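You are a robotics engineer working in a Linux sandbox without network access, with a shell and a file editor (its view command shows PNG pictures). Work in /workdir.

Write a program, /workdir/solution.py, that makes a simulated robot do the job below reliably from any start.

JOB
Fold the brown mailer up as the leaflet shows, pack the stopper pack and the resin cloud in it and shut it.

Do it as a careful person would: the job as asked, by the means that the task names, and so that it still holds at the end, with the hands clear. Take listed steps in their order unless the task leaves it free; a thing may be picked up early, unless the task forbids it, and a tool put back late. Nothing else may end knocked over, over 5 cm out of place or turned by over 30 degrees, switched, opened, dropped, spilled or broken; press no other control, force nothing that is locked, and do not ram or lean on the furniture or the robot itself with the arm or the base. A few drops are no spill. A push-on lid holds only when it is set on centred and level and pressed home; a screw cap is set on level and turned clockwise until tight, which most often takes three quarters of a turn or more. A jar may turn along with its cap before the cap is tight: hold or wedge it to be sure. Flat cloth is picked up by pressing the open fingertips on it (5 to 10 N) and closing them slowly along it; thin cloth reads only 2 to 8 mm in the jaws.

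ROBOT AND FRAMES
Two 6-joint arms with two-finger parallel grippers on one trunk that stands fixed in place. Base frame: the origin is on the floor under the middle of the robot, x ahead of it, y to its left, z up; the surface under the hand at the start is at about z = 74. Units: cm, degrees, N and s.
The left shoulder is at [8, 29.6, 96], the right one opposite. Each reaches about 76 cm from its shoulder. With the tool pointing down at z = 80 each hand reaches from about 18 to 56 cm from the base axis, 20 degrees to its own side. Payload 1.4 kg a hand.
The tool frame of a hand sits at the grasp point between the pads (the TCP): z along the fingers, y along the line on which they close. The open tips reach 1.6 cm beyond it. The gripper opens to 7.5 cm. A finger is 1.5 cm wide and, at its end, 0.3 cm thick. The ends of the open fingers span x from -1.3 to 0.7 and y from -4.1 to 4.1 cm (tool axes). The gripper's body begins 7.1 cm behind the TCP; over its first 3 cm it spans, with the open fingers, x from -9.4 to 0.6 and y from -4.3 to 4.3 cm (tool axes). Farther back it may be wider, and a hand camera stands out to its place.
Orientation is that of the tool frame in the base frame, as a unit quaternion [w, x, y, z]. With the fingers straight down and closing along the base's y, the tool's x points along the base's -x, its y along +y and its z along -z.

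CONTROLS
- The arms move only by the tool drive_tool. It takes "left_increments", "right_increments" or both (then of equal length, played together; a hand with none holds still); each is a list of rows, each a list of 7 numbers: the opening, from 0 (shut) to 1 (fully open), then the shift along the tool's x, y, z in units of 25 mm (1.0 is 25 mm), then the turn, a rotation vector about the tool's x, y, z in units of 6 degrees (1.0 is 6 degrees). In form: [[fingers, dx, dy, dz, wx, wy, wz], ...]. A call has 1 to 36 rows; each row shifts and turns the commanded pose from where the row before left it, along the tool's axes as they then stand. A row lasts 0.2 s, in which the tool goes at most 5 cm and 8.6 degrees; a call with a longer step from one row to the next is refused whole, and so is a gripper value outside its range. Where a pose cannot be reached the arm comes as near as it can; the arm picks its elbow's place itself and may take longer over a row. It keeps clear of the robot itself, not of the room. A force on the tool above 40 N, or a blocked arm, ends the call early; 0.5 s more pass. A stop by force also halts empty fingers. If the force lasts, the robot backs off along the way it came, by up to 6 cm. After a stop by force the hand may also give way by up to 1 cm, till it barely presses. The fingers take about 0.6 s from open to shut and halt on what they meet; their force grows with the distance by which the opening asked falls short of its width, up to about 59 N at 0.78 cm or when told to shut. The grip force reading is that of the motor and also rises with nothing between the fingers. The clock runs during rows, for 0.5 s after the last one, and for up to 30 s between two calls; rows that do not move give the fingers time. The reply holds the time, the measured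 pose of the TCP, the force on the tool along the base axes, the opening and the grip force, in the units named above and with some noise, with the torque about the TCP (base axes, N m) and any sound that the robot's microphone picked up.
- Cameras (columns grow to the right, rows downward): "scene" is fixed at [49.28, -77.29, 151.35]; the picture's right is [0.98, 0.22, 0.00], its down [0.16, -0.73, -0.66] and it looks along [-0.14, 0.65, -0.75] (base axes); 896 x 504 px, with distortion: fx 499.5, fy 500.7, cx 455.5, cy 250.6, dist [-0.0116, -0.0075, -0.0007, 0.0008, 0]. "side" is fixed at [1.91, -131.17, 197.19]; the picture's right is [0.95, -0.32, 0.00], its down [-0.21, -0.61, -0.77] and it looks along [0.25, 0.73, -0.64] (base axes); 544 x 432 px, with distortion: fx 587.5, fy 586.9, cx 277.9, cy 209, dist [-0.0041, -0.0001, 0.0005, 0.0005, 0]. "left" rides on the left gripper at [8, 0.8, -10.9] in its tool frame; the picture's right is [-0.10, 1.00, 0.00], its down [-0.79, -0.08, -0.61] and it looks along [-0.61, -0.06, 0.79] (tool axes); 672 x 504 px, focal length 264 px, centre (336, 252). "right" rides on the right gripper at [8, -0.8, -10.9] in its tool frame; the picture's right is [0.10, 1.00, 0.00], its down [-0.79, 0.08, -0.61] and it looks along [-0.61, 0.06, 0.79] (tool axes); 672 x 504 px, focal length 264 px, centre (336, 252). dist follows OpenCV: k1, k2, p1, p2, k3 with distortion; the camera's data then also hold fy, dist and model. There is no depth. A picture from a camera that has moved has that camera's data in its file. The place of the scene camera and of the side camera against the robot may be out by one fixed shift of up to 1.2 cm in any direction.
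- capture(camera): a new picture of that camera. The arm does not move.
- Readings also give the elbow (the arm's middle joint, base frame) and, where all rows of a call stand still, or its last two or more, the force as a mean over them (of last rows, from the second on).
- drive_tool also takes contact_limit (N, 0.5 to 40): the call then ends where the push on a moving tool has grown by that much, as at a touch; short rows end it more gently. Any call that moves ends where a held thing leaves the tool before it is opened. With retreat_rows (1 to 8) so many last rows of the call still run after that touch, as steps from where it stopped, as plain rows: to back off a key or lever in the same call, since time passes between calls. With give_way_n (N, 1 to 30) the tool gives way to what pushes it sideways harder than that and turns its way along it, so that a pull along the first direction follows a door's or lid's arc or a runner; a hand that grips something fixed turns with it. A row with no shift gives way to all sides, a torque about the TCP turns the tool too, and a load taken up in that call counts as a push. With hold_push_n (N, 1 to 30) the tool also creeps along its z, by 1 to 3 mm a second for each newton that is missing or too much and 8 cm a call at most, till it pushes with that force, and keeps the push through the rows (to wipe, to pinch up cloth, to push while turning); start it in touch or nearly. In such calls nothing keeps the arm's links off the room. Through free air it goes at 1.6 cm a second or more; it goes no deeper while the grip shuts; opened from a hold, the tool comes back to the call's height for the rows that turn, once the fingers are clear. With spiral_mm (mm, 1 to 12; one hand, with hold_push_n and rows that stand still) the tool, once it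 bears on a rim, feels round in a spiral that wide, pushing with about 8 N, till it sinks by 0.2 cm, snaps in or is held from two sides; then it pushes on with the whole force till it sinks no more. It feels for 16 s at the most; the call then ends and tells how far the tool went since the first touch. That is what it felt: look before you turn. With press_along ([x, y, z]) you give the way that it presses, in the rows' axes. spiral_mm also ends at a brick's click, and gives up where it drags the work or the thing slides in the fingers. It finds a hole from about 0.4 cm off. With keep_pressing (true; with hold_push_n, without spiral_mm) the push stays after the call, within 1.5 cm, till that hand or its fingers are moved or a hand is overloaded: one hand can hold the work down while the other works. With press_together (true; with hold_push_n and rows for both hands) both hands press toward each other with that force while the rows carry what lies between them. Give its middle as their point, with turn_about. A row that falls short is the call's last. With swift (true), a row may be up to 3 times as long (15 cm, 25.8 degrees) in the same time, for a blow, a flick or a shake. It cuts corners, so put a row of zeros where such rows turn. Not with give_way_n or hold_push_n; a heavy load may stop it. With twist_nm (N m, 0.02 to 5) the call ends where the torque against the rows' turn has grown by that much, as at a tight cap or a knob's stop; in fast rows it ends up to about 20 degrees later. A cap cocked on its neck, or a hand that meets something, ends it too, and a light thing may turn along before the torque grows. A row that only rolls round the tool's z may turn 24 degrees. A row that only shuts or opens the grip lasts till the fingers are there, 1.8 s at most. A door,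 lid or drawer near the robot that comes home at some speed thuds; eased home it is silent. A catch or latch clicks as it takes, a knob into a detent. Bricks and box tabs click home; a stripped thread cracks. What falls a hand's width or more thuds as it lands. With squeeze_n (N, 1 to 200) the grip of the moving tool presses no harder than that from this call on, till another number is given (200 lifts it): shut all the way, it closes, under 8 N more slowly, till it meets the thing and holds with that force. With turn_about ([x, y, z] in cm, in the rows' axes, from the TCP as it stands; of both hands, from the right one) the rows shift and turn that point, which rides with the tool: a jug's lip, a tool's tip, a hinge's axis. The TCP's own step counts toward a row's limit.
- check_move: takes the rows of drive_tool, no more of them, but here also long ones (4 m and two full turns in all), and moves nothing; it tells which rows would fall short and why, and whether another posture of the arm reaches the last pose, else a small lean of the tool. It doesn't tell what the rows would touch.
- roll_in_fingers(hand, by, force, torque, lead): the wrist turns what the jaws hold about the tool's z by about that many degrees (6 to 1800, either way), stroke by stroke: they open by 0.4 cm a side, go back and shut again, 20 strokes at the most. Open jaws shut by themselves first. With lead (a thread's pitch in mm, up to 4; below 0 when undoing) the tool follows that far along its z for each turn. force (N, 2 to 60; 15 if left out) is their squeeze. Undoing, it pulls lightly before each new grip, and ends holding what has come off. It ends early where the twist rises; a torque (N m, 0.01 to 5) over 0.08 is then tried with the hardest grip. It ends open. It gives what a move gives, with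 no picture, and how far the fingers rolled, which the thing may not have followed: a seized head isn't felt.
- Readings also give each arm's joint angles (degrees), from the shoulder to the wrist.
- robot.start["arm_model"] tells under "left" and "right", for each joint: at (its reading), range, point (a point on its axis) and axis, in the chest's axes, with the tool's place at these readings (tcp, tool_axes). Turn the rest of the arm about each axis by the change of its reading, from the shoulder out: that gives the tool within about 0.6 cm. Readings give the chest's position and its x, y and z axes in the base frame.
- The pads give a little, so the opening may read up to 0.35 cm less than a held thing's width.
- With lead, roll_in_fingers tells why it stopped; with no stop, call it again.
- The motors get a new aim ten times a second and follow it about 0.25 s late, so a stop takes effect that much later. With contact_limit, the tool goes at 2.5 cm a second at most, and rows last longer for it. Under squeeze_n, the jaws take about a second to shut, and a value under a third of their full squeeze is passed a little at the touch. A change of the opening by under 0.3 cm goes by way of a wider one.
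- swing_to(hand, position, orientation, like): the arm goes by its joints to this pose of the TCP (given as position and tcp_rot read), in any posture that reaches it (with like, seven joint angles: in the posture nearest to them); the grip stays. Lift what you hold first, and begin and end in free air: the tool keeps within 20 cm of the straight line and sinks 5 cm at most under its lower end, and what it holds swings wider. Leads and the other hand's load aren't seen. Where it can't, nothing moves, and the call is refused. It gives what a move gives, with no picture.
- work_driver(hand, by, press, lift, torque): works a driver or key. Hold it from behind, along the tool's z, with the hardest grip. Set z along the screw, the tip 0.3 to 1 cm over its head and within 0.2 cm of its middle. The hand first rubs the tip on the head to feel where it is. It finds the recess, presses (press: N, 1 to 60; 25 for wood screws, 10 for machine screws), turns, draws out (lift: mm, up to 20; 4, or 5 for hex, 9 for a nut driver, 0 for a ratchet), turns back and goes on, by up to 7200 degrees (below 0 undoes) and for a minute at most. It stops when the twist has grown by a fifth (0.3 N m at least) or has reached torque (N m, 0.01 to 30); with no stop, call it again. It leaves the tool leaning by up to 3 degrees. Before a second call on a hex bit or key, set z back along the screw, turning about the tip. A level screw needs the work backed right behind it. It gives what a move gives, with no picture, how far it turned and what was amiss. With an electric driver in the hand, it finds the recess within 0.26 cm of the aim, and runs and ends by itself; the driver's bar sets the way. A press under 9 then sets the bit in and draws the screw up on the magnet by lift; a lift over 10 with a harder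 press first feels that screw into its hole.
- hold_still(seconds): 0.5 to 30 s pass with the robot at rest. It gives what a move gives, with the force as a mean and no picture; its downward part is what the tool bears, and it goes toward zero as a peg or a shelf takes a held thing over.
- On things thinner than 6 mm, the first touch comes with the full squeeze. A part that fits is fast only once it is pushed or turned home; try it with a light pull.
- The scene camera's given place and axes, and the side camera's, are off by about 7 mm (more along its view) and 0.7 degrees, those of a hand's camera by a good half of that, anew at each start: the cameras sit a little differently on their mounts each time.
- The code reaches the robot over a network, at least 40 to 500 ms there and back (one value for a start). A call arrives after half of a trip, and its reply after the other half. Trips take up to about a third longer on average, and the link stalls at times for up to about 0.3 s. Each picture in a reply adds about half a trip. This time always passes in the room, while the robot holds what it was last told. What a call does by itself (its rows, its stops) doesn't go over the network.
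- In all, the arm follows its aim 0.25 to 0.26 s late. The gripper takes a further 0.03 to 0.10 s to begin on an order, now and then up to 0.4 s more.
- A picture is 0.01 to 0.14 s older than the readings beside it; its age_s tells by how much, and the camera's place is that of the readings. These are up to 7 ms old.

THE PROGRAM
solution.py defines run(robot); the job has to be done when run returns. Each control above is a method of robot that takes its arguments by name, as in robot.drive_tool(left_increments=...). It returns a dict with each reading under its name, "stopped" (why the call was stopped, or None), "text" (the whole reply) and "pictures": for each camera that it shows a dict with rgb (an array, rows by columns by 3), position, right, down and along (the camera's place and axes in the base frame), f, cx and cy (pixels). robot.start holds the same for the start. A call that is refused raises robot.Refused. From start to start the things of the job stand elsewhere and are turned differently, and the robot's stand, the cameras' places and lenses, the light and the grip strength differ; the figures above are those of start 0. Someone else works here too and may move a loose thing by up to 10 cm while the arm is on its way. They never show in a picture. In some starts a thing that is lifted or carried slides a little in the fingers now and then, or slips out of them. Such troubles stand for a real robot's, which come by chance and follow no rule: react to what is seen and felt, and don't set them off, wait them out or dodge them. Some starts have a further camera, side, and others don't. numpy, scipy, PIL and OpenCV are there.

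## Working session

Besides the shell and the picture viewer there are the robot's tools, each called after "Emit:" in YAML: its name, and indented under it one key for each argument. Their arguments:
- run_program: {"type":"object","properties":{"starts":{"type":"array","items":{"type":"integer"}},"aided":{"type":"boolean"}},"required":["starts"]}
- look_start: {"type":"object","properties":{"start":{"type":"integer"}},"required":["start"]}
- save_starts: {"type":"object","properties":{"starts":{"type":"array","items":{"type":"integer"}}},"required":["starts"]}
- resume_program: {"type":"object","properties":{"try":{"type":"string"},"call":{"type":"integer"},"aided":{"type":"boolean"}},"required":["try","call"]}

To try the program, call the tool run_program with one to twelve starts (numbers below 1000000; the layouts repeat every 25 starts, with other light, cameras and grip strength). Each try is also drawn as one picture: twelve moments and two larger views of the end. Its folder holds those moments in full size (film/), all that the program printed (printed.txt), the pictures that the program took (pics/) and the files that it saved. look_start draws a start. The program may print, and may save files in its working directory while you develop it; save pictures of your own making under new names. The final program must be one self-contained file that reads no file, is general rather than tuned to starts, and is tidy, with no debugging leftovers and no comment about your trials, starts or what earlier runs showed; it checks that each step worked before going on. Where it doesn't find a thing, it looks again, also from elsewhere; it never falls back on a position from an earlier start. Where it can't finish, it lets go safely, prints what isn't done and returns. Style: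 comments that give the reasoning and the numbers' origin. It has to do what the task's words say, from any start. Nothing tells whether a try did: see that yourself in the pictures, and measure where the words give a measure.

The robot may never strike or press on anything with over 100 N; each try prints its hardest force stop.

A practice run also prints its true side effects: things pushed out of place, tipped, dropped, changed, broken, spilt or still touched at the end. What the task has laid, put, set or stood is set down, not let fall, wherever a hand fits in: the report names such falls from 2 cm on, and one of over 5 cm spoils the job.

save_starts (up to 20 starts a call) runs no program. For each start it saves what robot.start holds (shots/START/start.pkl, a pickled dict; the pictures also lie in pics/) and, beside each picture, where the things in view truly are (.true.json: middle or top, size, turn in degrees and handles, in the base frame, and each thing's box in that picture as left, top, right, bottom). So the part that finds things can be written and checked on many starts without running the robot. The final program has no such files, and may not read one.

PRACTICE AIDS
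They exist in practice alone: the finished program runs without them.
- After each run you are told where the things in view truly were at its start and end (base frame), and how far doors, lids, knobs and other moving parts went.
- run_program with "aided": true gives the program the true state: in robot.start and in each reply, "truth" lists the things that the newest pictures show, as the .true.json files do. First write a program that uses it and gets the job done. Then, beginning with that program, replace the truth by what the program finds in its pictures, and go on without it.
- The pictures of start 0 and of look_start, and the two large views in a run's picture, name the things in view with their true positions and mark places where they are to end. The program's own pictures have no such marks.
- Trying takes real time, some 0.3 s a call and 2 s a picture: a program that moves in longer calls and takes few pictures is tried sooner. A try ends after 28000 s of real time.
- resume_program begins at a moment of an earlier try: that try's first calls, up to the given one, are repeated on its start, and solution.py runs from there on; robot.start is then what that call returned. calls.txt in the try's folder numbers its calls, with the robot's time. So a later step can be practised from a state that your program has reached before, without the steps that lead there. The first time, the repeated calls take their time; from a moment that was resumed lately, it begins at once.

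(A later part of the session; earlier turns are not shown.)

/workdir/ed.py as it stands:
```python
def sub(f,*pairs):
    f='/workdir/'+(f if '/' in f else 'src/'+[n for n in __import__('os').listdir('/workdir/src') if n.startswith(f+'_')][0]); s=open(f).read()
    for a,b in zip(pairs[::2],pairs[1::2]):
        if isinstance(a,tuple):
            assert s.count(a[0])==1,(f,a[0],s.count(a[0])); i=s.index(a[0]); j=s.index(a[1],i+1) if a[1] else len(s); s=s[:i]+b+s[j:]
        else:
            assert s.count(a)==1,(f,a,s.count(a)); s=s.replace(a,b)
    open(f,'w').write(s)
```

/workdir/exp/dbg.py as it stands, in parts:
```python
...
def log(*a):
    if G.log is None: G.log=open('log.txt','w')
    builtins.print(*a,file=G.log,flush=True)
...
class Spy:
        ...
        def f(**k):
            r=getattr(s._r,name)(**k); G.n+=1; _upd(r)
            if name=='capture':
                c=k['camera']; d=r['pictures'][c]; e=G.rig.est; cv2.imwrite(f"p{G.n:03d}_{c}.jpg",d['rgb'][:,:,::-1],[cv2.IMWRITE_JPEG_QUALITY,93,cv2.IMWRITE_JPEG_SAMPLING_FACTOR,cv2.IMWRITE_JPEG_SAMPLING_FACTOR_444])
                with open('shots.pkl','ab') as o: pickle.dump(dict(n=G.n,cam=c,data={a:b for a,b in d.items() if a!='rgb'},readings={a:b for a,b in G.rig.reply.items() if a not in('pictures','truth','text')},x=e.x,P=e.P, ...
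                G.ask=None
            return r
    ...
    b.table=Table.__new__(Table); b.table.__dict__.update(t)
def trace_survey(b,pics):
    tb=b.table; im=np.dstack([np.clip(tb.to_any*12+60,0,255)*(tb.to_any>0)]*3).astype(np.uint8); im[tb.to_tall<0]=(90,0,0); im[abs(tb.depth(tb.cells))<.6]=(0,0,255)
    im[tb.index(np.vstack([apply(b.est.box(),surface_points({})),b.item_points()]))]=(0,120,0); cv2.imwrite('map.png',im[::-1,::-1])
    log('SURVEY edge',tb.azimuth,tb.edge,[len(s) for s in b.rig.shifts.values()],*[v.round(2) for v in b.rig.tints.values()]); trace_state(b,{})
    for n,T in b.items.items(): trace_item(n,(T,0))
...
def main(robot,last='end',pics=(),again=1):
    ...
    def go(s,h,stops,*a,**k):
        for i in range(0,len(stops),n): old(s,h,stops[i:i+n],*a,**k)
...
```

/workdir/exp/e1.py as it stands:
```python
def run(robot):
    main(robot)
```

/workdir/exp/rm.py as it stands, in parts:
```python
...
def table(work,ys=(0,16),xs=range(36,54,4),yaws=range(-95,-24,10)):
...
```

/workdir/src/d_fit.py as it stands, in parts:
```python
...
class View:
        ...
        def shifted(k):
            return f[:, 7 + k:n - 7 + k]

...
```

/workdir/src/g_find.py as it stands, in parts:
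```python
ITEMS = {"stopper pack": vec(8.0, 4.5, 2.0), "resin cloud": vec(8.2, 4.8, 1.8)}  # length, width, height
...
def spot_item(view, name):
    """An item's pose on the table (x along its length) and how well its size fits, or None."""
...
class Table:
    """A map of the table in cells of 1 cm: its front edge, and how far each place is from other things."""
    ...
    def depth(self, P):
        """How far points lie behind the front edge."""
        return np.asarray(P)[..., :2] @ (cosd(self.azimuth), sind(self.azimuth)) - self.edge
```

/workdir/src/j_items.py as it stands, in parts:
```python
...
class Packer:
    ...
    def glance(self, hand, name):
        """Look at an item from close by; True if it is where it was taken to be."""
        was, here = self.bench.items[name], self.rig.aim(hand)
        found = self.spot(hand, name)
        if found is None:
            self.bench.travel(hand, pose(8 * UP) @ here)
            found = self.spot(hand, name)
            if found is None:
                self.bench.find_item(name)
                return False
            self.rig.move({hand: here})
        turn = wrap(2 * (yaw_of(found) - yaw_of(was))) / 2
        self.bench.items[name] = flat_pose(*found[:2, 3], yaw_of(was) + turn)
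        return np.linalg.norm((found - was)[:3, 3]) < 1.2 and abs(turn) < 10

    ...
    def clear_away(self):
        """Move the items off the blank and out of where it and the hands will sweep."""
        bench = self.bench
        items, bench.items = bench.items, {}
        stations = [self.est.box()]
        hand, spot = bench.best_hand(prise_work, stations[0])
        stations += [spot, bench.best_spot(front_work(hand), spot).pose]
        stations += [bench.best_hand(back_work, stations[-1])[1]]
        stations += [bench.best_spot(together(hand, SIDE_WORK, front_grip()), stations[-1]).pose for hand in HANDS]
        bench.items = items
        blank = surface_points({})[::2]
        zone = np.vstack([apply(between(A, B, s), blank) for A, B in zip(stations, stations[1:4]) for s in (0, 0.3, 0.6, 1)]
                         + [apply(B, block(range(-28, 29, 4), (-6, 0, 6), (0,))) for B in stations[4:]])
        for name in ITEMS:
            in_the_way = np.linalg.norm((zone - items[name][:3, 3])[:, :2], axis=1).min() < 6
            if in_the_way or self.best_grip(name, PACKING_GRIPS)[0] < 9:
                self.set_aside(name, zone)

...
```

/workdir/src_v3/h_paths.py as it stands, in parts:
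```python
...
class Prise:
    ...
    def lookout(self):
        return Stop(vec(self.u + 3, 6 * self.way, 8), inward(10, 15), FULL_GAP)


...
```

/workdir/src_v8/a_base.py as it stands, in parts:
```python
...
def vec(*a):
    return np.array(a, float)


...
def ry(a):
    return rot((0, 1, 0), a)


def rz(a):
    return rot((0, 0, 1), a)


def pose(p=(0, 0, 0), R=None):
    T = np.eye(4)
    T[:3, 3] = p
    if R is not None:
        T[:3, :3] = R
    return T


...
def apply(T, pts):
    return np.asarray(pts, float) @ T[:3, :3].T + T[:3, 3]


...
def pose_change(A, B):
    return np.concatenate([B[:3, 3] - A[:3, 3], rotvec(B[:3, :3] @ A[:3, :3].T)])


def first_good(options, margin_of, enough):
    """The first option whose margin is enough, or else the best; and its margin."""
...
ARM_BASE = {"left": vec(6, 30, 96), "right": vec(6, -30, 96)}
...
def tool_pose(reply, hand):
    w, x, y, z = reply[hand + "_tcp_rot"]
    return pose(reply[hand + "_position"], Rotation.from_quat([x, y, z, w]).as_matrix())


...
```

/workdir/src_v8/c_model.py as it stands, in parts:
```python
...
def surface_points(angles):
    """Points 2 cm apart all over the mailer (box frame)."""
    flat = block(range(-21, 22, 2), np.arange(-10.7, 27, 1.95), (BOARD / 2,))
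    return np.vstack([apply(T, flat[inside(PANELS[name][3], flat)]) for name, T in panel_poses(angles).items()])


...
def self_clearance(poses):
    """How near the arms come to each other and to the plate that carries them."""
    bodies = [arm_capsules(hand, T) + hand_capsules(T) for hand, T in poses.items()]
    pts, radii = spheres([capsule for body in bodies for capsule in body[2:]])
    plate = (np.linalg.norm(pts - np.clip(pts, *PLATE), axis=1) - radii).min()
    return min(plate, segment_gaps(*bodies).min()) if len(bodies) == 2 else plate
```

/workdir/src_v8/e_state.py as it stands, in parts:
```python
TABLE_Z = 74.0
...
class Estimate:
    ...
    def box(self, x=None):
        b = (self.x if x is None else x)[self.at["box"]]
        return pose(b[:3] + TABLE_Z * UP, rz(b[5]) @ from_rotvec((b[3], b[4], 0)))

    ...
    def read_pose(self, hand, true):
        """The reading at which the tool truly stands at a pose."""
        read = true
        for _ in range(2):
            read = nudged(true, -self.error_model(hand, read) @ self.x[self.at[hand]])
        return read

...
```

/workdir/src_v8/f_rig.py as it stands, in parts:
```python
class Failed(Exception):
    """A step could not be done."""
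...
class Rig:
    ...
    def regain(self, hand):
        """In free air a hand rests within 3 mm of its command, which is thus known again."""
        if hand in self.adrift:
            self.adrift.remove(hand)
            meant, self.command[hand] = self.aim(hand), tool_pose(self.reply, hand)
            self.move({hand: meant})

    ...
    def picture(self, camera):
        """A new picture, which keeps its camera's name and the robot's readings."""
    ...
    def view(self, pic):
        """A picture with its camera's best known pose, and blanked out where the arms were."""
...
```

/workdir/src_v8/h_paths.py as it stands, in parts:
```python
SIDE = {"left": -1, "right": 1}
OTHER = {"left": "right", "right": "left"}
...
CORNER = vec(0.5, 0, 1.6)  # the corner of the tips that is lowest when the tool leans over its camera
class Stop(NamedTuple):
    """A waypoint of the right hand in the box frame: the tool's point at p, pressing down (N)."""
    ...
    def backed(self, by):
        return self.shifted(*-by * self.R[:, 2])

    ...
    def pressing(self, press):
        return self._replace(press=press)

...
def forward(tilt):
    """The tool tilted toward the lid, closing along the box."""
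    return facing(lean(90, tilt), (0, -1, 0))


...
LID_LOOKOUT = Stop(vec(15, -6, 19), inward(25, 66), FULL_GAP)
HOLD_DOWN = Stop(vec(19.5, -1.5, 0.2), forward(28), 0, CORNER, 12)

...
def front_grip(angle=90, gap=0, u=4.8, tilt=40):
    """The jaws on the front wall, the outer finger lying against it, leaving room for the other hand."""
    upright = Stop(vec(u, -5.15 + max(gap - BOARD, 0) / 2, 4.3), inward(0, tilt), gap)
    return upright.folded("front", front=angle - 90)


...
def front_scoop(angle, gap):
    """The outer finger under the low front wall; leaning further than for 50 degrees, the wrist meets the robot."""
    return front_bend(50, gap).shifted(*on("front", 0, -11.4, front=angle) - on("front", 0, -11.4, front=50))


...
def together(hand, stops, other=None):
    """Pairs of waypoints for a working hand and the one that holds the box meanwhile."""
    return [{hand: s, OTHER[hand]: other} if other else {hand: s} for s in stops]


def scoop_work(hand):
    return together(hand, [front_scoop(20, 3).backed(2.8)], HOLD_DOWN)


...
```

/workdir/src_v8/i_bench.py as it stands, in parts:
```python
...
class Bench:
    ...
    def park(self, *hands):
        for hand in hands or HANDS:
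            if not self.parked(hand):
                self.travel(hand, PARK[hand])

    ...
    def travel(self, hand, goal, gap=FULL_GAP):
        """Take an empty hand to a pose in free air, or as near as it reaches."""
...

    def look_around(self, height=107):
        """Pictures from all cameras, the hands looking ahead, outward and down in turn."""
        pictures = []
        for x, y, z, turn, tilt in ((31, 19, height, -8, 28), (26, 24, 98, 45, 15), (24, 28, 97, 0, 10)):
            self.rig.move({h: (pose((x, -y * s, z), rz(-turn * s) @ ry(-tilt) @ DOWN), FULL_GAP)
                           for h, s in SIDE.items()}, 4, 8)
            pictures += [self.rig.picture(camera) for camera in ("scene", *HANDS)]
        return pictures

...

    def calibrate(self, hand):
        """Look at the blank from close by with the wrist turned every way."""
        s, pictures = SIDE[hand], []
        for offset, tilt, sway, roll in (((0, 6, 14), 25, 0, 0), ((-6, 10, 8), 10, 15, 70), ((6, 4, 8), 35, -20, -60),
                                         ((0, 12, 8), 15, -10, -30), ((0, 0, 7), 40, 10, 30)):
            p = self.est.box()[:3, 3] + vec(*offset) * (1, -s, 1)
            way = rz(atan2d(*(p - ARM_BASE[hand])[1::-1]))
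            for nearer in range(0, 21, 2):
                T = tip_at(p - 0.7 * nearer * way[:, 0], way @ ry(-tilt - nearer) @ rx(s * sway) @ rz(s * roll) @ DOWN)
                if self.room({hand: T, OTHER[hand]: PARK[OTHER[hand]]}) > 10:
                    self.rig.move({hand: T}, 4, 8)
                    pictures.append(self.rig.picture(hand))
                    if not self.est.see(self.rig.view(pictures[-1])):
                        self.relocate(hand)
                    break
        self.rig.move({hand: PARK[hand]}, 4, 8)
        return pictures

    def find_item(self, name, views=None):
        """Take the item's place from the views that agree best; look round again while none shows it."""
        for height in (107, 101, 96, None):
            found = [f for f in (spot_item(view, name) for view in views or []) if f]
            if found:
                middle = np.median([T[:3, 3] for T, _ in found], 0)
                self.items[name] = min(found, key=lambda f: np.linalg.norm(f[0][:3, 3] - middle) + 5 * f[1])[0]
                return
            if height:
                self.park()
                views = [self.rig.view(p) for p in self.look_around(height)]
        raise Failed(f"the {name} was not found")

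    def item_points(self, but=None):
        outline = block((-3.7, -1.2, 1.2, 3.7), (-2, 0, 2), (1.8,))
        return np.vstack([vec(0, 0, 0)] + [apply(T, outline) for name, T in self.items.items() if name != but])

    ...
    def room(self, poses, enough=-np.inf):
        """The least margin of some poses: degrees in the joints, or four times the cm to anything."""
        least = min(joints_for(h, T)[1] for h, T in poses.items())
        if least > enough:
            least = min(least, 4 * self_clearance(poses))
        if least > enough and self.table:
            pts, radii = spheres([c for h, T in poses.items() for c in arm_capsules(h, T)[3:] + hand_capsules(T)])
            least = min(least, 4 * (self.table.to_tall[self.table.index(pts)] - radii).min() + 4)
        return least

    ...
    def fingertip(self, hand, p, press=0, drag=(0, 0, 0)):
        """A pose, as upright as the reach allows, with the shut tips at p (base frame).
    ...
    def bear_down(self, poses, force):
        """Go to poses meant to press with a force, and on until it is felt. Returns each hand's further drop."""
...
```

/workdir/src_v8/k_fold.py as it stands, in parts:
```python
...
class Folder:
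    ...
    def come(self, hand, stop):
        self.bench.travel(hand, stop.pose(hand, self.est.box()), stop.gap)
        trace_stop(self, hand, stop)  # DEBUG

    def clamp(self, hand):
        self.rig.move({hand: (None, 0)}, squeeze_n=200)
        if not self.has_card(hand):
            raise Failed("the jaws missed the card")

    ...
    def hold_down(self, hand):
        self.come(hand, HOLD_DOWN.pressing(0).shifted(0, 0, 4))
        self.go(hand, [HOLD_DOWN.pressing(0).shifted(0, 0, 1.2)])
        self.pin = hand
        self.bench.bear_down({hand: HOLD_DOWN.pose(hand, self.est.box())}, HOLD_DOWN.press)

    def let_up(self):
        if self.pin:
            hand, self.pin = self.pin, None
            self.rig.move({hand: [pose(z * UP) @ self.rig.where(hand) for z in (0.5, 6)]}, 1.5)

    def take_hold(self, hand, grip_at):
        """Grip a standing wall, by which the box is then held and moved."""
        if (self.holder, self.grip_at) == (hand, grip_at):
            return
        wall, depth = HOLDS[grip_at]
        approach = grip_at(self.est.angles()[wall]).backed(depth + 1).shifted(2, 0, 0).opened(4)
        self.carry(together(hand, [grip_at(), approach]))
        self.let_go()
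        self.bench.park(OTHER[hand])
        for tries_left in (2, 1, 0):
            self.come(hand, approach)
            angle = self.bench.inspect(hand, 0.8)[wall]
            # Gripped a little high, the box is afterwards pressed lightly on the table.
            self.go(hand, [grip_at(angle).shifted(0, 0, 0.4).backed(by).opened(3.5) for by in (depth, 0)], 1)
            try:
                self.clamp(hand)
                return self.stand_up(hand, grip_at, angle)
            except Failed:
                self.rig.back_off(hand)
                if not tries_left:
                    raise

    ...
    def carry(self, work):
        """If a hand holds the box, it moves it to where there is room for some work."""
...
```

```bash
cd /workdir && cat > /tmp/e.py <<'E'
from ed import sub
sub('f',('''        """In free air a hand rests within''','''            meant,'''),'''        """In free air a hand rests within 0.6 cm and 1.5 degrees of its command, which is thus known again."""
        lag = pose_change(self.command[hand], tool_pose(self.reply, hand))
        if hand in self.adrift or np.linalg.norm(lag[:3]) > 1 or np.linalg.norm(lag[3:]) > 2.5:
            log("   regain", hand, lag.round(1))  # DEBUG
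            self.adrift.discard(hand)
''')
sub('h','''HOLD_DOWN = Stop(vec(19.5, -1.5, 0.2), forward(28), 0, CORNER, 12)''',
'''PINS = [Stop(vec(19.5, -1.5, 0.2), ry(sway) @ forward(tilt), 0, CORNER, 12)  # on a flat side, leaning ever further aside
        for sway, tilt in ((0, 28), (12, 34), (24, 40))]''',
'''def scoop_work(hand):
    return together(hand, [front_scoop(20, 3).backed(2.8)], HOLD_DOWN)''','''def scoop_work(hand, pin=PINS[0]):
    return together(hand, [front_scoop(20, 3).backed(2.8)], pin)''')
sub('k',('''        self.come(hand, HOLD_DOWN.pressing''','''    def let_up'''),'''        pin = first_good(PINS, lambda stop: self.room(*scoop_work(OTHER[hand], stop)), 14)[0]
        log("pin", [round(self.room(*scoop_work(OTHER[hand], stop))) for stop in PINS])  # DEBUG
        self.come(hand, pin.pressing(0).shifted(0, 0, 4))
        self.go(hand, [pin.pressing(0).shifted(0, 0, 1.2)])
        self.pin = hand
        self.bench.bear_down({hand: pin.pose(hand, self.est.box())}, pin.press)

''',
'''    def clamp(self''','''    def room(self, stops):
        return self.bench.room({hand: stop.pose(hand, self.est.box()) for hand, stop in stops.items()})

    def clamp(self''',
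'''        self.carry(together(hand, [grip_at(), approach]))
''','''        if not self.holder and self.room({hand: grip_at()}) < min(6, self.room({OTHER[hand]: front_grip()}) - 4):
            log("hand over", hand)  # DEBUG
            self.take_hold(OTHER[hand], front_grip)
        self.carry(together(hand, [grip_at(), approach]))
''')
sub('i','''        if least > enough and self.table:
''','''        if least > enough and len(poses) == 2:  # the robot keeps its arms apart by their readings
            least = min(least, 4 * self_clearance({h: self.est.read_pose(h, T) for h, T in poses.items()}))
        if least > enough and self.table:
''',
('''        for name in ITEMS:
            self.find_item(name, views)''','''        trace_survey'''),'''        self.map_table(views)
        for name in ITEMS:
            self.find_item(name, views)
        self.map_table(views)
''',
'''    def calibrate(self''','''    def map_table(self, views):
        self.table = Table(views, np.vstack([apply(self.est.box(), surface_points({})), self.item_points()]))

    def calibrate(self''',
('''    def find_item(self''','''    def item_points'''),'''    def find_item(self, name, views):
        """Take an item's place from the views that agree best; while none shows it, add one from elsewhere."""
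        last = self.items[name][:3, 3] if name in self.items else self.est.box()[:3, 3] * (0, 1, 1)
        lookouts = [(hand, ARM_BASE[hand] * (1, 1, 0) + rz(-turn * SIDE[hand]) @ (out, 0, TABLE_Z + 22))
                    for hand in HANDS for out in (27, 42) for turn in (60, 20, -20)]
        lookouts = [(hand, self.fingertip(hand, p)) for hand, p in lookouts if self.table.depth(p) > -8]
        lookouts.sort(key=lambda lookout: np.linalg.norm(lookout[1][:3, 3] - last))
        found = [spot_item(view, name) for view in views]
        for hand, T in lookouts:
            if not any(found) and self.room({hand: T}) > 4:
                self.park(OTHER[hand])
                self.travel(hand, T)
                views += [self.rig.view(self.rig.picture(camera)) for camera in (hand, "scene")]
                found = [spot_item(view, name) for view in views[-2:]]
                log("lookout", hand, T[:3, 3].round(), found)  # DEBUG
        found = [f for f in found if f]
        if not found:
            raise Failed(f"the {name} was not found")
        middle = np.median([T[:3, 3] for T, _ in found], 0)
        self.items[name] = min(found, key=lambda f: np.linalg.norm(f[0][:3, 3] - middle) + 5 * f[1])[0]

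''',
'''    def item_points(self, but=None):''','''    def item_points(self):''',
''' for name, T in self.items.items() if name != but])''',''' for T in self.items.values()])''',
'''    def look_around(self, height=107):''','''    def look_around(self, height):''')
sub('j','''self.bench.find_item(name)''','''self.bench.find_item(name, [])''')
E
python3 -c "exec(open('/tmp/e.py').read())"; grep -n "item_points(.\+)\b\|HOLD_DOWN" src/* exp/dbg.py | grep -v "item_points()"; grep -n "item_points" src/*
```

```text
src/i_bench.py:48:        things = np.vstack([apply(self.est.box(), surface_points(self.est.angles())), self.item_points()])
src/i_bench.py:108:        self.table = Table(views, np.vstack([apply(self.est.box(), surface_points({})), self.item_points()]))
src/i_bench.py:149:    def item_points(self):
src/i_bench.py:229:        taken[table.index(self.item_points())] = True
src/j_items.py:91:        busy = np.vstack([zone, bench.item_points(name)])[:, :2]
```

```bash
cd /workdir && cat > /tmp/e.py <<'E'
from ed import sub
sub('i','''    def item_points(self):''','''    def item_points(self, but=None):''',
''' for T in self.items.values()])''',''' for name, T in self.items.items() if name != but])''',
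'''        last = self.items[name][:3, 3] if name in self.items else self.est.box()[:3, 3] * (0, 1, 1)
''','''        # One that was never seen is most likely hidden by the robot's plate.
        last = self.items[name][:3, 3] if name in self.items else self.est.box()[:3, 3] * (0, 1, 1)
''')
E
python3 -c "exec(open('/tmp/e.py').read())"; cat > exp/e3.py <<'E'
def run(robot):
    main(robot,last='back')
E
./mk exp/e3.py; time ./drys 3 20 2>&1 | tail -8
```

```text
    found = spot_item(self.rig.view(self.rig.picture(hand)), name)
  File "solution.py", line 873, in view
    T = self.est.true_pose(h, tool_pose(pic.readings, h))
AttributeError: 'NoneType' object has no attribute 'readings'
    found = spot_item(self.rig.view(self.rig.picture(hand)), name)
  File "solution.py", line 873, in view
    T = self.est.true_pose(h, tool_pose(pic.readings, h))
AttributeError: 'NoneType' object has no attribute 'readings'
real	0m20.461s
user	0m34.621s
sys	0m1.129s
```

```bash
cd /workdir && ./mk exp/e1.py; python3 -m pyflakes solution.py | head
```

```text
python3.13: No module named pyflakes
```

Emit:
run_program:
  starts: [70,124,119,128,144,145,149,153,169,170,174,178]
  aided: true

```text
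start 70: the program ran to its end; ended at 1030 s after 379 calls; force stops 0; side effects: none; picture: runs/089_start70/film.png
truly, at the start (base frame, cm): brown mailer middle [32.9, 18.0, 74.1], turned -38.0 degrees; stopper pack middle [53.7, -5.9, 75.0], turned 179.0 degrees; brown mailer inside top [33.1, 18.3, 74.3], turned -38.0 degrees; resin cloud middle [19.7, 46.2, 74.9], turned -151.0 degrees; brown mailer left lid wing middle [35.2, 37.1, 74.1], turned to 0.0 degrees (shut 90.0, open 0.0); brown mailer left back ear middle [29.5, 31.1, 74.1], turned to 0.0 degrees (shut 90.0, open 0.0); brown mailer lid middle [43.1, 30.9, 74.1], turned to -0.0 degrees (shut 90.0, open 0.0); brown mailer tuck flap middle [47.9, 37.0, 74.1], turned to -0.0 degrees (shut 90.0, open 0.0); brown mailer back wall middle [38.1, 24.6, 74.1], turned to -0.0 degrees (shut 90.0, open 0.0); brown mailer left wall top middle [20.7, 27.6, 74.1], turned to -0.0 degrees (shut 90.0, open 0.0); brown mailer left outer wall middle [23.5, 25.5, 74.1], turned to -0.0 degrees (shut 90.0, open 0.0); brown mailer left inner wall middle [18.1, 29.7, 74.1], turned to -0.0 degrees (shut 90.0, open 0.0); brown mailer right lid wing middle [50.9, 24.7, 74.1], turned to 0.0 degrees (shut 90.0, open 0.0); brown mailer right back ear middle [46.4, 17.8, 74.1], turned to 0.0 degrees (shut 90.0, open 0.0); brown mailer left front ear middle [19.4, 18.3, 74.1], turned to -0.0 degrees (shut 90.0, open 0.0); brown mailer front wall middle [27.8, 11.5, 74.1], turned to -0.0 degrees (shut 90.0, open 0.0)
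truly, at the end (base frame, cm): brown mailer middle [49.6, 3.9, 74.1], turned -69.0 degrees; stopper pack middle [51.6, 0.9, 75.3], turned -160.0 degrees; brown mailer inside top [49.9, 4.0, 74.3], turned -69.0 degrees; resin cloud middle [48.8, 7.3, 75.2], turned -159.0 degrees; brown mailer left wall top middle [46.5, 11.8, 80.5], turned to 81.1 degrees (shut 90.0, open 0.0); brown mailer left front ear middle [43.8, 10.7, 77.2], turned to 89.5 degrees (shut 90.0, open 0.0); brown mailer left outer wall middle [46.4, 12.1, 77.3], turned to 89.6 degrees (shut 90.0, open 0.0); brown mailer left inner wall middle [46.6, 11.4, 77.5], turned to 98.1 degrees (shut 90.0, open 0.0); brown mailer left lid wing middle [46.9, 11.1, 77.9], turned to 90.8 degrees (shut 90.0, open 0.0); brown mailer left back ear middle [49.1, 12.8, 77.1], turned to 89.5 degrees (shut 90.0, open 0.0); brown mailer front wall middle [44.7, 2.0, 77.3], turned to 89.1 degrees (shut 90.0, open 0.0); brown mailer tuck flap middle [45.0, 2.1, 77.2], turned to 88.3 degrees (shut 90.0, open 0.0); brown mailer lid middle [49.6, 3.9, 80.2], turned to 91.3 degrees (shut 90.0, open 0.0); brown mailer right front ear middle [49.9, -5.1, 77.2], turned to 89.5 degrees (shut 90.0, open 0.0); brown mailer right wall top middle [52.6, -4.1, 80.5], turned to 79.9 degrees (shut 90.0, open 0.0); brown mailer back wall middle [54.3, 5.7, 77.3], turned to 91.2 degrees (shut 90.0, open 0.0)
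truly, parts that move: brown mailer left lid wing turns from 90 (shut) to 0 (open) degrees: 0 at the start, 0 to 171.5 on the way, 90.8 at the end; brown mailer left back ear turns from 90 (shut) to 0 (open) degrees: 0 at the start, -17.9 to 161.6 on the way, 89.5 at the end; brown mailer lid turns from 90 (shut) to 0 (open) degrees: -0 at the start, -2 to 91.5 on the way, 91.3 at the end; brown mailer tuck flap turns from 90 (shut) to 0 (open) degrees: -0 at the start, -0 to 126.3 on the way, 88.3 at the end; brown mailer back wall turns from 90 (shut) to 0 (open) degrees: -0 at the start, -0.2 to 136.8 on the way, 91.2 at the end; brown mailer left wall top turns from 90 (shut) to 0 (open) degrees: -0 at the start, -0 to 95.9 on the way, 81.1 at the end; brown mailer left outer wall turns from 90 (shut) to 0 (open) degrees: -0 at the start, -0.1 to 90.4 on the way, 89.6 at the end; brown mailer left inner wall turns from 90 (shut) to 0 (open) degrees: -0 at the start, -0 to 111.1 on the way, 98.1 at the end

start 124: the program ran to its end; ended at 1129 s after 370 calls; force stops 0; side effects: none; picture: runs/089_start124/film.png
truly, at the start (base frame, cm): brown mailer middle [33.3, 36.8, 74.2], turned -135.0 degrees; stopper pack middle [47.8, 4.0, 75.0], turned -137.0 degrees; brown mailer inside top [33.6, 36.6, 74.3], turned -135.0 degrees; resin cloud middle [14.7, 56.0, 74.9], turned 50.0 degrees; brown mailer right lid wing middle [37.7, 18.1, 74.2], turned to -0.0 degrees (shut 90.0, open 0.0); brown mailer right back ear middle [31.4, 23.5, 74.2], turned to -0.0 degrees (shut 90.0, open 0.0); brown mailer right inner wall middle [19.9, 23.6, 74.2], turned to -0.0 degrees (shut 90.0, open 0.0); brown mailer right wall top middle [22.3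, 26.0, 74.2], turned to -0.0 degrees (shut 90.0, open 0.0); brown mailer left front ear middle [35.2, 50.2, 74.2], turned to -0.0 degrees (shut 90.0, open 0.0); brown mailer front wall middle [27.5, 42.7, 74.2], turned to -0.0 degrees (shut 90.0, open 0.0); brown mailer right outer wall middle [24.8, 28.4, 74.2], turned to 0.0 degrees (shut 90.0, open 0.0); brown mailer lid middle [44.9, 25.1, 74.2], turned to -0.0 degrees (shut 90.0, open 0.0); brown mailer tuck flap middle [50.3, 19.6, 74.1], turned to 0.0 degrees (shut 90.0, open 0.0); brown mailer back wall middle [39.1, 30.9, 74.2], turned to -0.0 degrees (shut 90.0, open 0.0); brown mailer right front ear middle [19.9, 35.1, 74.2], turned to -0.0 degrees (shut 90.0, open 0.0); brown mailer left outer wall middle [41.8, 45.3, 74.2], turned to 0.0 degrees (shut 90.0, open 0.0)
truly, at the end (base frame, cm): brown mailer middle [50.9, 8.8, 74.1], turned -67.0 degrees; stopper pack middle [50.6, 11.8, 75.3], turned -157.0 degrees; brown mailer inside top [51.2, 8.9, 74.3], turned -67.0 degrees; resin cloud middle [52.6, 5.4, 75.2], turned 21.0 degrees; brown mailer left wall top middle [47.6, 16.6, 80.5], turned to 80.0 degrees (shut 90.0, open 0.0); brown mailer left front ear middle [44.9, 15.5, 77.2], turned to 89.5 degrees (shut 90.0, open 0.0); brown mailer left outer wall middle [47.4, 16.9, 77.3], turned to 89.6 degrees (shut 90.0, open 0.0); brown mailer left inner wall middle [47.7, 16.3, 77.5], turned to 99.3 degrees (shut 90.0, open 0.0); brown mailer left lid wing middle [48.0, 15.9, 77.9], turned to 91.1 degrees (shut 90.0, open 0.0); brown mailer left back ear middle [50.2, 17.7, 77.1], turned to 89.5 degrees (shut 90.0, open 0.0); brown mailer front wall middle [46.1, 6.8, 77.3], turned to 89.1 degrees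 (shut 90.0, open 0.0); brown mailer tuck flap middle [46.4, 6.9, 77.2], turned to 88.1 degrees (shut 90.0, open 0.0); brown mailer lid middle [50.9, 8.8, 80.2], turned to 91.5 degrees (shut 90.0, open 0.0); brown mailer back wall middle [55.6, 10.8, 77.3], turned to 91.2 degrees (shut 90.0, open 0.0); brown mailer right front ear middle [51.5, -0.2, 77.2], turned to 89.4 degrees (shut 90.0, open 0.0); brown mailer right wall top middle [54.2, 0.9, 80.5], turned to 82.4 degrees (shut 90.0, open 0.0)
truly, parts that move: brown mailer right lid wing turns from 90 (shut) to 0 (open) degrees: -0 at the start, -22.5 to 161 on the way, 90.8 at the end; brown mailer right back ear turns from 90 (shut) to 0 (open) degrees: -0 at the start, -16.5 to 157.8 on the way, 89.4 at the end; brown mailer right inner wall turns from 90 (shut) to 0 (open) degrees: -0 at the start, -0.1 to 99 on the way, 96.9 at the end; brown mailer right wall top turns from 90 (shut) to 0 (open) degrees: -0 at the start, -0 to 99 on the way, 82.4 at the end; brown mailer left front ear turns from 90 (shut) to 0 (open) degrees: -0 at the start, -9.6 to 165.5 on the way, 89.5 at the end; brown mailer front wall turns from 90 (shut) to 0 (open) degrees: -0 at the start, -0 to 141.1 on the way, 89.1 at the end; brown mailer right outer wall turns from 90 (shut) to 0 (open) degrees: 0 at the start, -1.7 to 90.4 on the way, 89.6 at the end; brown mailer lid turns from 90 (shut) to 0 (open) degrees: -0 at the start, -1.3 to 91.5 on the way, 91.5 at the end

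start 119: the program ran to its end; ended at 1247 s after 453 calls; force stops 0; side effects: none; picture: runs/089_start119/film.png
truly, at the start (base frame, cm): brown mailer middle [42.9, 29.2, 74.2], turned -4.0 degrees; stopper pack middle [65.5, 14.4, 75.0], turned 109.0 degrees; brown mailer inside top [42.9, 29.6, 74.3], turned -4.0 degrees; resin cloud middle [19.7, 52.7, 74.9], turned -164.0 degrees; brown mailer left lid wing middle [34.2, 46.4, 74.2], turned to -0.0 degrees (shut 90.0, open 0.0); brown mailer tuck flap middle [44.7, 53.4, 74.2], turned to 0.0 degrees (shut 90.0, open 0.0); brown mailer left back ear middle [32.8, 38.2, 74.2], turned to -0.0 degrees (shut 90.0, open 0.0); brown mailer lid middle [44.1, 45.6, 74.2], turned to 0.0 degrees (shut 90.0, open 0.0); brown mailer left inner wall middle [24.1, 30.7, 74.2], turned to -0.0 degrees (shut 90.0, open 0.0); brown mailer left wall top middle [27.5, 30.4, 74.2], turned to -0.0 degrees (shut 90.0, open 0.0); brown mailer left outer wall middle [30.9, 30.1, 74.2], turned to -0.0 degrees (shut 90.0, open 0.0); brown mailer back wall middle [43.5, 37.5, 74.2], turned to -0.1 degrees (shut 90.0, open 0.0); brown mailer right lid wing middle [54.1, 44.9, 74.2], turned to -0.0 degrees (shut 90.0, open 0.0)
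truly, at the end (base frame, cm): brown mailer middle [55.6, 13.5, 74.1], turned -61.0 degrees; stopper pack middle [54.0, 17.3, 75.3], turned -143.0 degrees; brown mailer inside top [55.9, 13.7, 74.3], turned -61.0 degrees; resin cloud middle [57.5, 11.7, 75.2], turned -145.0 degrees; brown mailer left wall top middle [51.4, 20.9, 80.5], turned to 79.6 degrees (shut 90.0, open 0.0); brown mailer left front ear middle [48.8, 19.5, 77.2], turned to 89.5 degrees (shut 90.0, open 0.0); brown mailer left outer wall middle [51.2, 21.2, 77.3], turned to 89.6 degrees (shut 90.0, open 0.0); brown mailer left inner wall middle [51.5, 20.6, 77.5], turned to 99.6 degrees (shut 90.0, open 0.0); brown mailer left lid wing middle [51.9, 20.3, 78.0], turned to 90.6 degrees (shut 90.0, open 0.0); brown mailer left back ear middle [53.8, 22.3, 77.1], turned to 89.5 degrees (shut 90.0, open 0.0); brown mailer front wall middle [51.0, 11.0, 77.3], turned to 89.1 degrees (shut 90.0, open 0.0); brown mailer tuck flap middle [51.3, 11.1, 77.3], turned to 88.7 degrees (shut 90.0, open 0.0); brown mailer lid middle [55.6, 13.6, 80.3], turned to 90.9 degrees (shut 90.0, open 0.0); brown mailer back wall middle [60.0, 16.0, 77.3], turned to 91.1 degrees (shut 90.0, open 0.0); brown mailer right wall top middle [59.8, 6.1, 80.5], turned to 80.5 degrees (shut 90.0, open 0.0); brown mailer right front ear middle [57.2, 4.7, 77.2], turned to 89.5 degrees (shut 90.0, open 0.0)
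truly, parts that move: brown mailer left lid wing turns from 90 (shut) to 0 (open) degrees: -0 at the start, -20.8 to 172 on the way, 90.6 at the end; brown mailer tuck flap turns from 90 (shut) to 0 (open) degrees: 0 at the start, 0 to 127.8 on the way, 88.7 at the end; brown mailer left back ear turns from 90 (shut) to 0 (open) degrees: -0 at the start, -18.6 to 158.6 on the way, 89.5 at the end; brown mailer lid turns from 90 (shut) to 0 (open) degrees: 0 at the start, -1.8 to 91.6 on the way, 90.9 at the end; brown mailer left inner wall turns from 90 (shut) to 0 (open) degrees: -0 at the start, -0.2 to 109.5 on the way, 99.6 at the end; brown mailer left wall top turns from 90 (shut) to 0 (open) degrees: -0 at the start, -0.2 to 91.6 on the way, 79.6 at the end; brown mailer left outer wall turns from 90 (shut) to 0 (open) degrees: -0 at the start, -0.5 to 90.4 on the way, 89.6 at the end; brown mailer back wall turns from 90 (shut) to 0 (open) degrees: -0.1 at the start, -0.5 to 141.4 on the way, 91.1 at the end

start 128: the program ran to its end; ended at 1109 s after 428 calls; force stops 3, the hardest at 61 N; side effects: none; picture: runs/089_start128/film.png
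truly, at the start (base frame, cm): brown mailer middle [41.7, 30.9, 74.1], turned -25.0 degrees; stopper pack middle [54.5, 6.9, 75.0], turned 42.0 degrees; brown mailer inside top [41.9, 31.3, 74.3], turned -25.0 degrees; resin cloud middle [15.2, 49.8, 74.9], turned -90.0 degrees; brown mailer left inner wall middle [24.7, 39.1, 74.1], turned to -0.0 degrees (shut 90.0, open 0.0); brown mailer left wall top middle [27.8, 37.6, 74.1], turned to -0.0 degrees (shut 90.0, open 0.0); brown mailer left back ear middle [35.5, 42.9, 74.1], turned to 0.0 degrees (shut 90.0, open 0.0); brown mailer left outer wall middle [30.9, 36.1, 74.1], turned to -0.0 degrees (shut 90.0, open 0.0); brown mailer left lid wing middle [39.8, 50.1, 74.1], turned to 0.0 degrees (shut 90.0, open 0.0); brown mailer left front ear middle [28.5, 28.2, 74.1], turned to -0.0 degrees (shut 90.0, open 0.0); brown mailer back wall middle [45.3, 38.4, 74.1], turned to -0.0 degrees (shut 90.0, open 0.0); brown mailer lid middle [48.8, 45.8, 74.1], turned to -0.0 degrees (shut 90.0, open 0.0)
truly, at the end (base frame, cm): brown mailer middle [50.7, 8.1, 74.1], turned -66.0 degrees; stopper pack middle [50.1, 10.9, 75.3], turned 19.0 degrees; brown mailer inside top [51.1, 8.2, 74.3], turned -66.0 degrees; resin cloud middle [52.5, 4.9, 75.2], turned -156.0 degrees; brown mailer left wall top middle [47.3, 15.9, 80.5], turned to 80.0 degrees (shut 90.0, open 0.0); brown mailer left front ear middle [44.6, 14.7, 77.2], turned to 89.5 degrees (shut 90.0, open 0.0); brown mailer left outer wall middle [47.2, 16.2, 77.3], turned to 89.6 degrees (shut 90.0, open 0.0); brown mailer left inner wall middle [47.5, 15.5, 77.5], turned to 99.2 degrees (shut 90.0, open 0.0); brown mailer left lid wing middle [47.8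, 15.2, 77.9], turned to 90.5 degrees (shut 90.0, open 0.0); brown mailer left back ear middle [49.9, 17.0, 77.1], turned to 89.5 degrees (shut 90.0, open 0.0); brown mailer front wall middle [46.0, 6.0, 77.3], turned to 89.1 degrees (shut 90.0, open 0.0); brown mailer tuck flap middle [46.3, 6.1, 77.2], turned to 88.2 degrees (shut 90.0, open 0.0); brown mailer lid middle [50.8, 8.1, 80.2], turned to 91.4 degrees (shut 90.0, open 0.0); brown mailer back wall middle [55.4, 10.1, 77.3], turned to 91.2 degrees (shut 90.0, open 0.0); brown mailer right front ear middle [51.5, -0.9, 77.2], turned to 89.5 degrees (shut 90.0, open 0.0); brown mailer right wall top middle [54.2, 0.3, 80.5], turned to 80.1 degrees (shut 90.0, open 0.0)
truly, parts that move: brown mailer left inner wall turns from 90 (shut) to 0 (open) degrees: -0 at the start, -0.1 to 108.2 on the way, 99.2 at the end; brown mailer left wall top turns from 90 (shut) to 0 (open) degrees: -0 at the start, -0.2 to 93.1 on the way, 80 at the end; brown mailer left back ear turns from 90 (shut) to 0 (open) degrees: 0 at the start, -16.8 to 160.8 on the way, 89.5 at the end; brown mailer left outer wall turns from 90 (shut) to 0 (open) degrees: -0 at the start, -0.1 to 90.4 on the way, 89.6 at the end; brown mailer left lid wing turns from 90 (shut) to 0 (open) degrees: 0 at the start, -8.2 to 172 on the way, 90.5 at the end; brown mailer left front ear turns from 90 (shut) to 0 (open) degrees: -0 at the start, -8.7 to 161.5 on the way, 89.5 at the end; brown mailer back wall turns from 90 (shut) to 0 (open) degrees: -0 at the start, -0.1 to 138.6 on the way, 91.2 at the end; brown mailer lid turns from 90 (shut) to 0 (open) degrees: -0 at the start, -1.8 to 91.5 on the way, 91.4 at the end

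start 144: the program ran to its end; ended at 1092 s after 422 calls; force stops 0; side effects: none; picture: runs/089_start144/film.png
truly, at the start (base frame, cm): brown mailer middle [42.9, 29.2, 74.2], turned -4.0 degrees; stopper pack middle [65.5, 14.4, 75.0], turned 109.0 degrees; brown mailer inside top [42.9, 29.6, 74.3], turned -4.0 degrees; resin cloud middle [19.7, 52.7, 74.9], turned -164.0 degrees; brown mailer left inner wall middle [24.1, 30.7, 74.2], turned to -0.0 degrees (shut 90.0, open 0.0); brown mailer left wall top middle [27.5, 30.4, 74.2], turned to -0.0 degrees (shut 90.0, open 0.0); brown mailer left outer wall middle [30.9, 30.1, 74.2], turned to -0.0 degrees (shut 90.0, open 0.0); brown mailer left front ear middle [31.6, 21.9, 74.2], turned to -0.0 degrees (shut 90.0, open 0.0); brown mailer left back ear middle [32.8, 38.2, 74.2], turned to -0.0 degrees (shut 90.0, open 0.0); brown mailer left lid wing middle [34.2, 46.4, 74.2], turned to -0.0 degrees (shut 90.0, open 0.0); brown mailer front wall middle [42.3, 21.0, 74.2], turned to -0.0 degrees (shut 90.0, open 0.0); brown mailer back wall middle [43.5, 37.5, 74.2], turned to -0.1 degrees (shut 90.0, open 0.0); brown mailer lid middle [44.1, 45.6, 74.2], turned to 0.0 degrees (shut 90.0, open 0.0); brown mailer right front ear middle [53.0, 20.3, 74.2], turned to -0.0 degrees (shut 90.0, open 0.0); brown mailer right outer wall middle [54.9, 28.3, 74.2], turned to -0.0 degrees (shut 90.0, open 0.0); brown mailer right back ear middle [54.2, 36.6, 74.2], turned to -0.0 degrees (shut 90.0, open 0.0)
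truly, at the end (base frame, cm): brown mailer middle [43.7, 17.0, 74.1], turned -88.0 degrees; stopper pack middle [31.5, 59.2, 75.0], turned -166.0 degrees; brown mailer inside top [44.1, 17.0, 74.3], turned -88.0 degrees; resin cloud middle [19.7, 52.7, 74.9], turned -164.0 degrees; brown mailer left inner wall middle [43.4, 26.9, 80.7], turned to 70.0 degrees (shut 90.0, open 0.0); brown mailer left front ear middle [40.2, 25.4, 77.4], turned to 89.4 degrees (shut 90.0, open 0.0); brown mailer left wall top middle [43.3, 29.8, 79.4], turned to 39.9 degrees (shut 90.0, open 0.0); brown mailer front wall middle [38.2, 16.8, 77.2], turned to 83.7 degrees (shut 90.0, open 0.0); brown mailer tuck flap middle [49.0, 17.2, 93.1], turned to 0.2 degrees (shut 90.0, open 0.0); brown mailer left lid wing middle [49.4, 27.2, 85.4], turned to -5.9 degrees (shut 90.0, open 0.0); brown mailer left outer wall middle [43.3, 27.8, 76.6], turned to 51.0 degrees (shut 90.0, open 0.0); brown mailer lid middle [49.5, 17.2, 85.4], turned to 12.5 degrees (shut 90.0, open 0.0); brown mailer left back ear middle [46.8, 25.8, 77.5], turned to 84.6 degrees (shut 90.0, open 0.0); brown mailer right front ear middle [40.8, 8.3, 77.4], turned to 85.9 degrees (shut 90.0, open 0.0); brown mailer back wall middle [49.4, 17.2, 77.3], turned to 81.1 degrees (shut 90.0, open 0.0); brown mailer right lid wing middle [49.9, 7.2, 85.3], turned to 0.1 degrees (shut 90.0, open 0.0)
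truly, parts that move: brown mailer left inner wall turns from 90 (shut) to 0 (open) degrees: -0 at the start, -0 to 118.1 on the way, 70 at the end; brown mailer left wall top turns from 90 (shut) to 0 (open) degrees: -0 at the start, -0 to 77.1 on the way, 39.9 at the end; brown mailer left outer wall turns from 90 (shut) to 0 (open) degrees: -0 at the start, -0 to 90.8 on the way, 51 at the end; brown mailer left front ear turns from 90 (shut) to 0 (open) degrees: -0 at the start, -7.8 to 165.2 on the way, 89.4 at the end; brown mailer left back ear turns from 90 (shut) to 0 (open) degrees: -0 at the start, -18.2 to 148.4 on the way, 84.6 at the end; brown mailer left lid wing turns from 90 (shut) to 0 (open) degrees: -0 at the start, -18 to 0.8 on the way, -5.9 at the end; brown mailer front wall turns from 90 (shut) to 0 (open) degrees: -0 at the start, -0 to 140.3 on the way, 83.7 at the end; brown mailer back wall turns from 90 (shut) to 0 (open) degrees: -0.1 at the start, -0.6 to 140.6 on the way, 81.1 at the end

start 145: the program ran to its end; ended at 547 s after 199 calls; force stops 0; side effects: none; picture: runs/089_start145/film.png
truly, at the start (base frame, cm): brown mailer middle [32.9, 18.0, 74.1], turned -38.0 degrees; stopper pack middle [53.7, -5.9, 75.0], turned 179.0 degrees; brown mailer inside top [33.1, 18.3, 74.3], turned -38.0 degrees; resin cloud middle [19.7, 46.2, 74.9], turned -151.0 degrees; brown mailer left wall top middle [20.7, 27.6, 74.1], turned to -0.0 degrees (shut 90.0, open 0.0); brown mailer left back ear middle [29.5, 31.1, 74.1], turned to 0.0 degrees (shut 90.0, open 0.0); brown mailer left outer wall middle [23.5, 25.5, 74.1], turned to -0.0 degrees (shut 90.0, open 0.0); brown mailer left inner wall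 middle [18.1, 29.7, 74.1], turned to -0.0 degrees (shut 90.0, open 0.0); brown mailer left lid wing middle [35.2, 37.1, 74.1], turned to 0.0 degrees (shut 90.0, open 0.0); brown mailer left front ear middle [19.4, 18.3, 74.1], turned to -0.0 degrees (shut 90.0, open 0.0); brown mailer back wall middle [38.1, 24.6, 74.1], turned to -0.0 degrees (shut 90.0, open 0.0); brown mailer lid middle [43.1, 30.9, 74.1], turned to -0.0 degrees (shut 90.0, open 0.0); brown mailer front wall middle [27.8, 11.5, 74.1], turned to -0.0 degrees (shut 90.0, open 0.0); brown mailer tuck flap middle [47.9, 37.0, 74.1], turned to -0.0 degrees (shut 90.0, open 0.0); brown mailer right back ear middle [46.4, 17.8, 74.1], turned to 0.0 degrees (shut 90.0, open 0.0); brown mailer right outer wall middle [42.3, 10.6, 74.1], turned to -0.0 degrees (shut 90.0, open 0.0)
truly, at the end (base frame, cm): brown mailer middle [39.2, 13.9, 74.2], turned -36.0 degrees; stopper pack middle [60.7, -7.3, 75.0], turned -157.0 degrees; brown mailer inside top [39.5, 14.2, 74.3], turned -36.0 degrees; resin cloud middle [25.8, 57.3, 74.9], turned 167.0 degrees; brown mailer left inner wall middle [23.9, 25.0, 74.2], turned to 0.0 degrees (shut 90.0, open 0.0); brown mailer left front ear middle [27.3, 15.8, 77.2], turned to -1.2 degrees (shut 90.0, open 0.0); brown mailer left wall top middle [26.7, 23.0, 74.2], turned to 0.0 degrees (shut 90.0, open 0.0); brown mailer left outer wall middle [29.5, 21.0, 74.2], turned to -0.0 degrees (shut 90.0, open 0.0); brown mailer left back ear middle [35.3, 26.8, 74.2], turned to 0.7 degrees (shut 90.0, open 0.0); brown mailer left lid wing middle [40.8, 33.1, 74.2], turned to 0.7 degrees (shut 90.0, open 0.0); brown mailer front wall middle [36.0, 9.5, 77.3], turned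 to 83.2 degrees (shut 90.0, open 0.0); brown mailer back wall middle [44.1, 20.6, 74.2], turned to 0.2 degrees (shut 90.0, open 0.0); brown mailer lid middle [48.9, 27.2, 74.2], turned to 0.4 degrees (shut 90.0, open 0.0); brown mailer tuck flap middle [53.4, 33.5, 74.3], turned to 0.4 degrees (shut 90.0, open 0.0); brown mailer right front ear middle [44.7, 3.1, 77.2], turned to -1.2 degrees (shut 90.0, open 0.0); brown mailer right back ear middle [52.7, 14.2, 74.2], turned to 0.3 degrees (shut 90.0, open 0.0)
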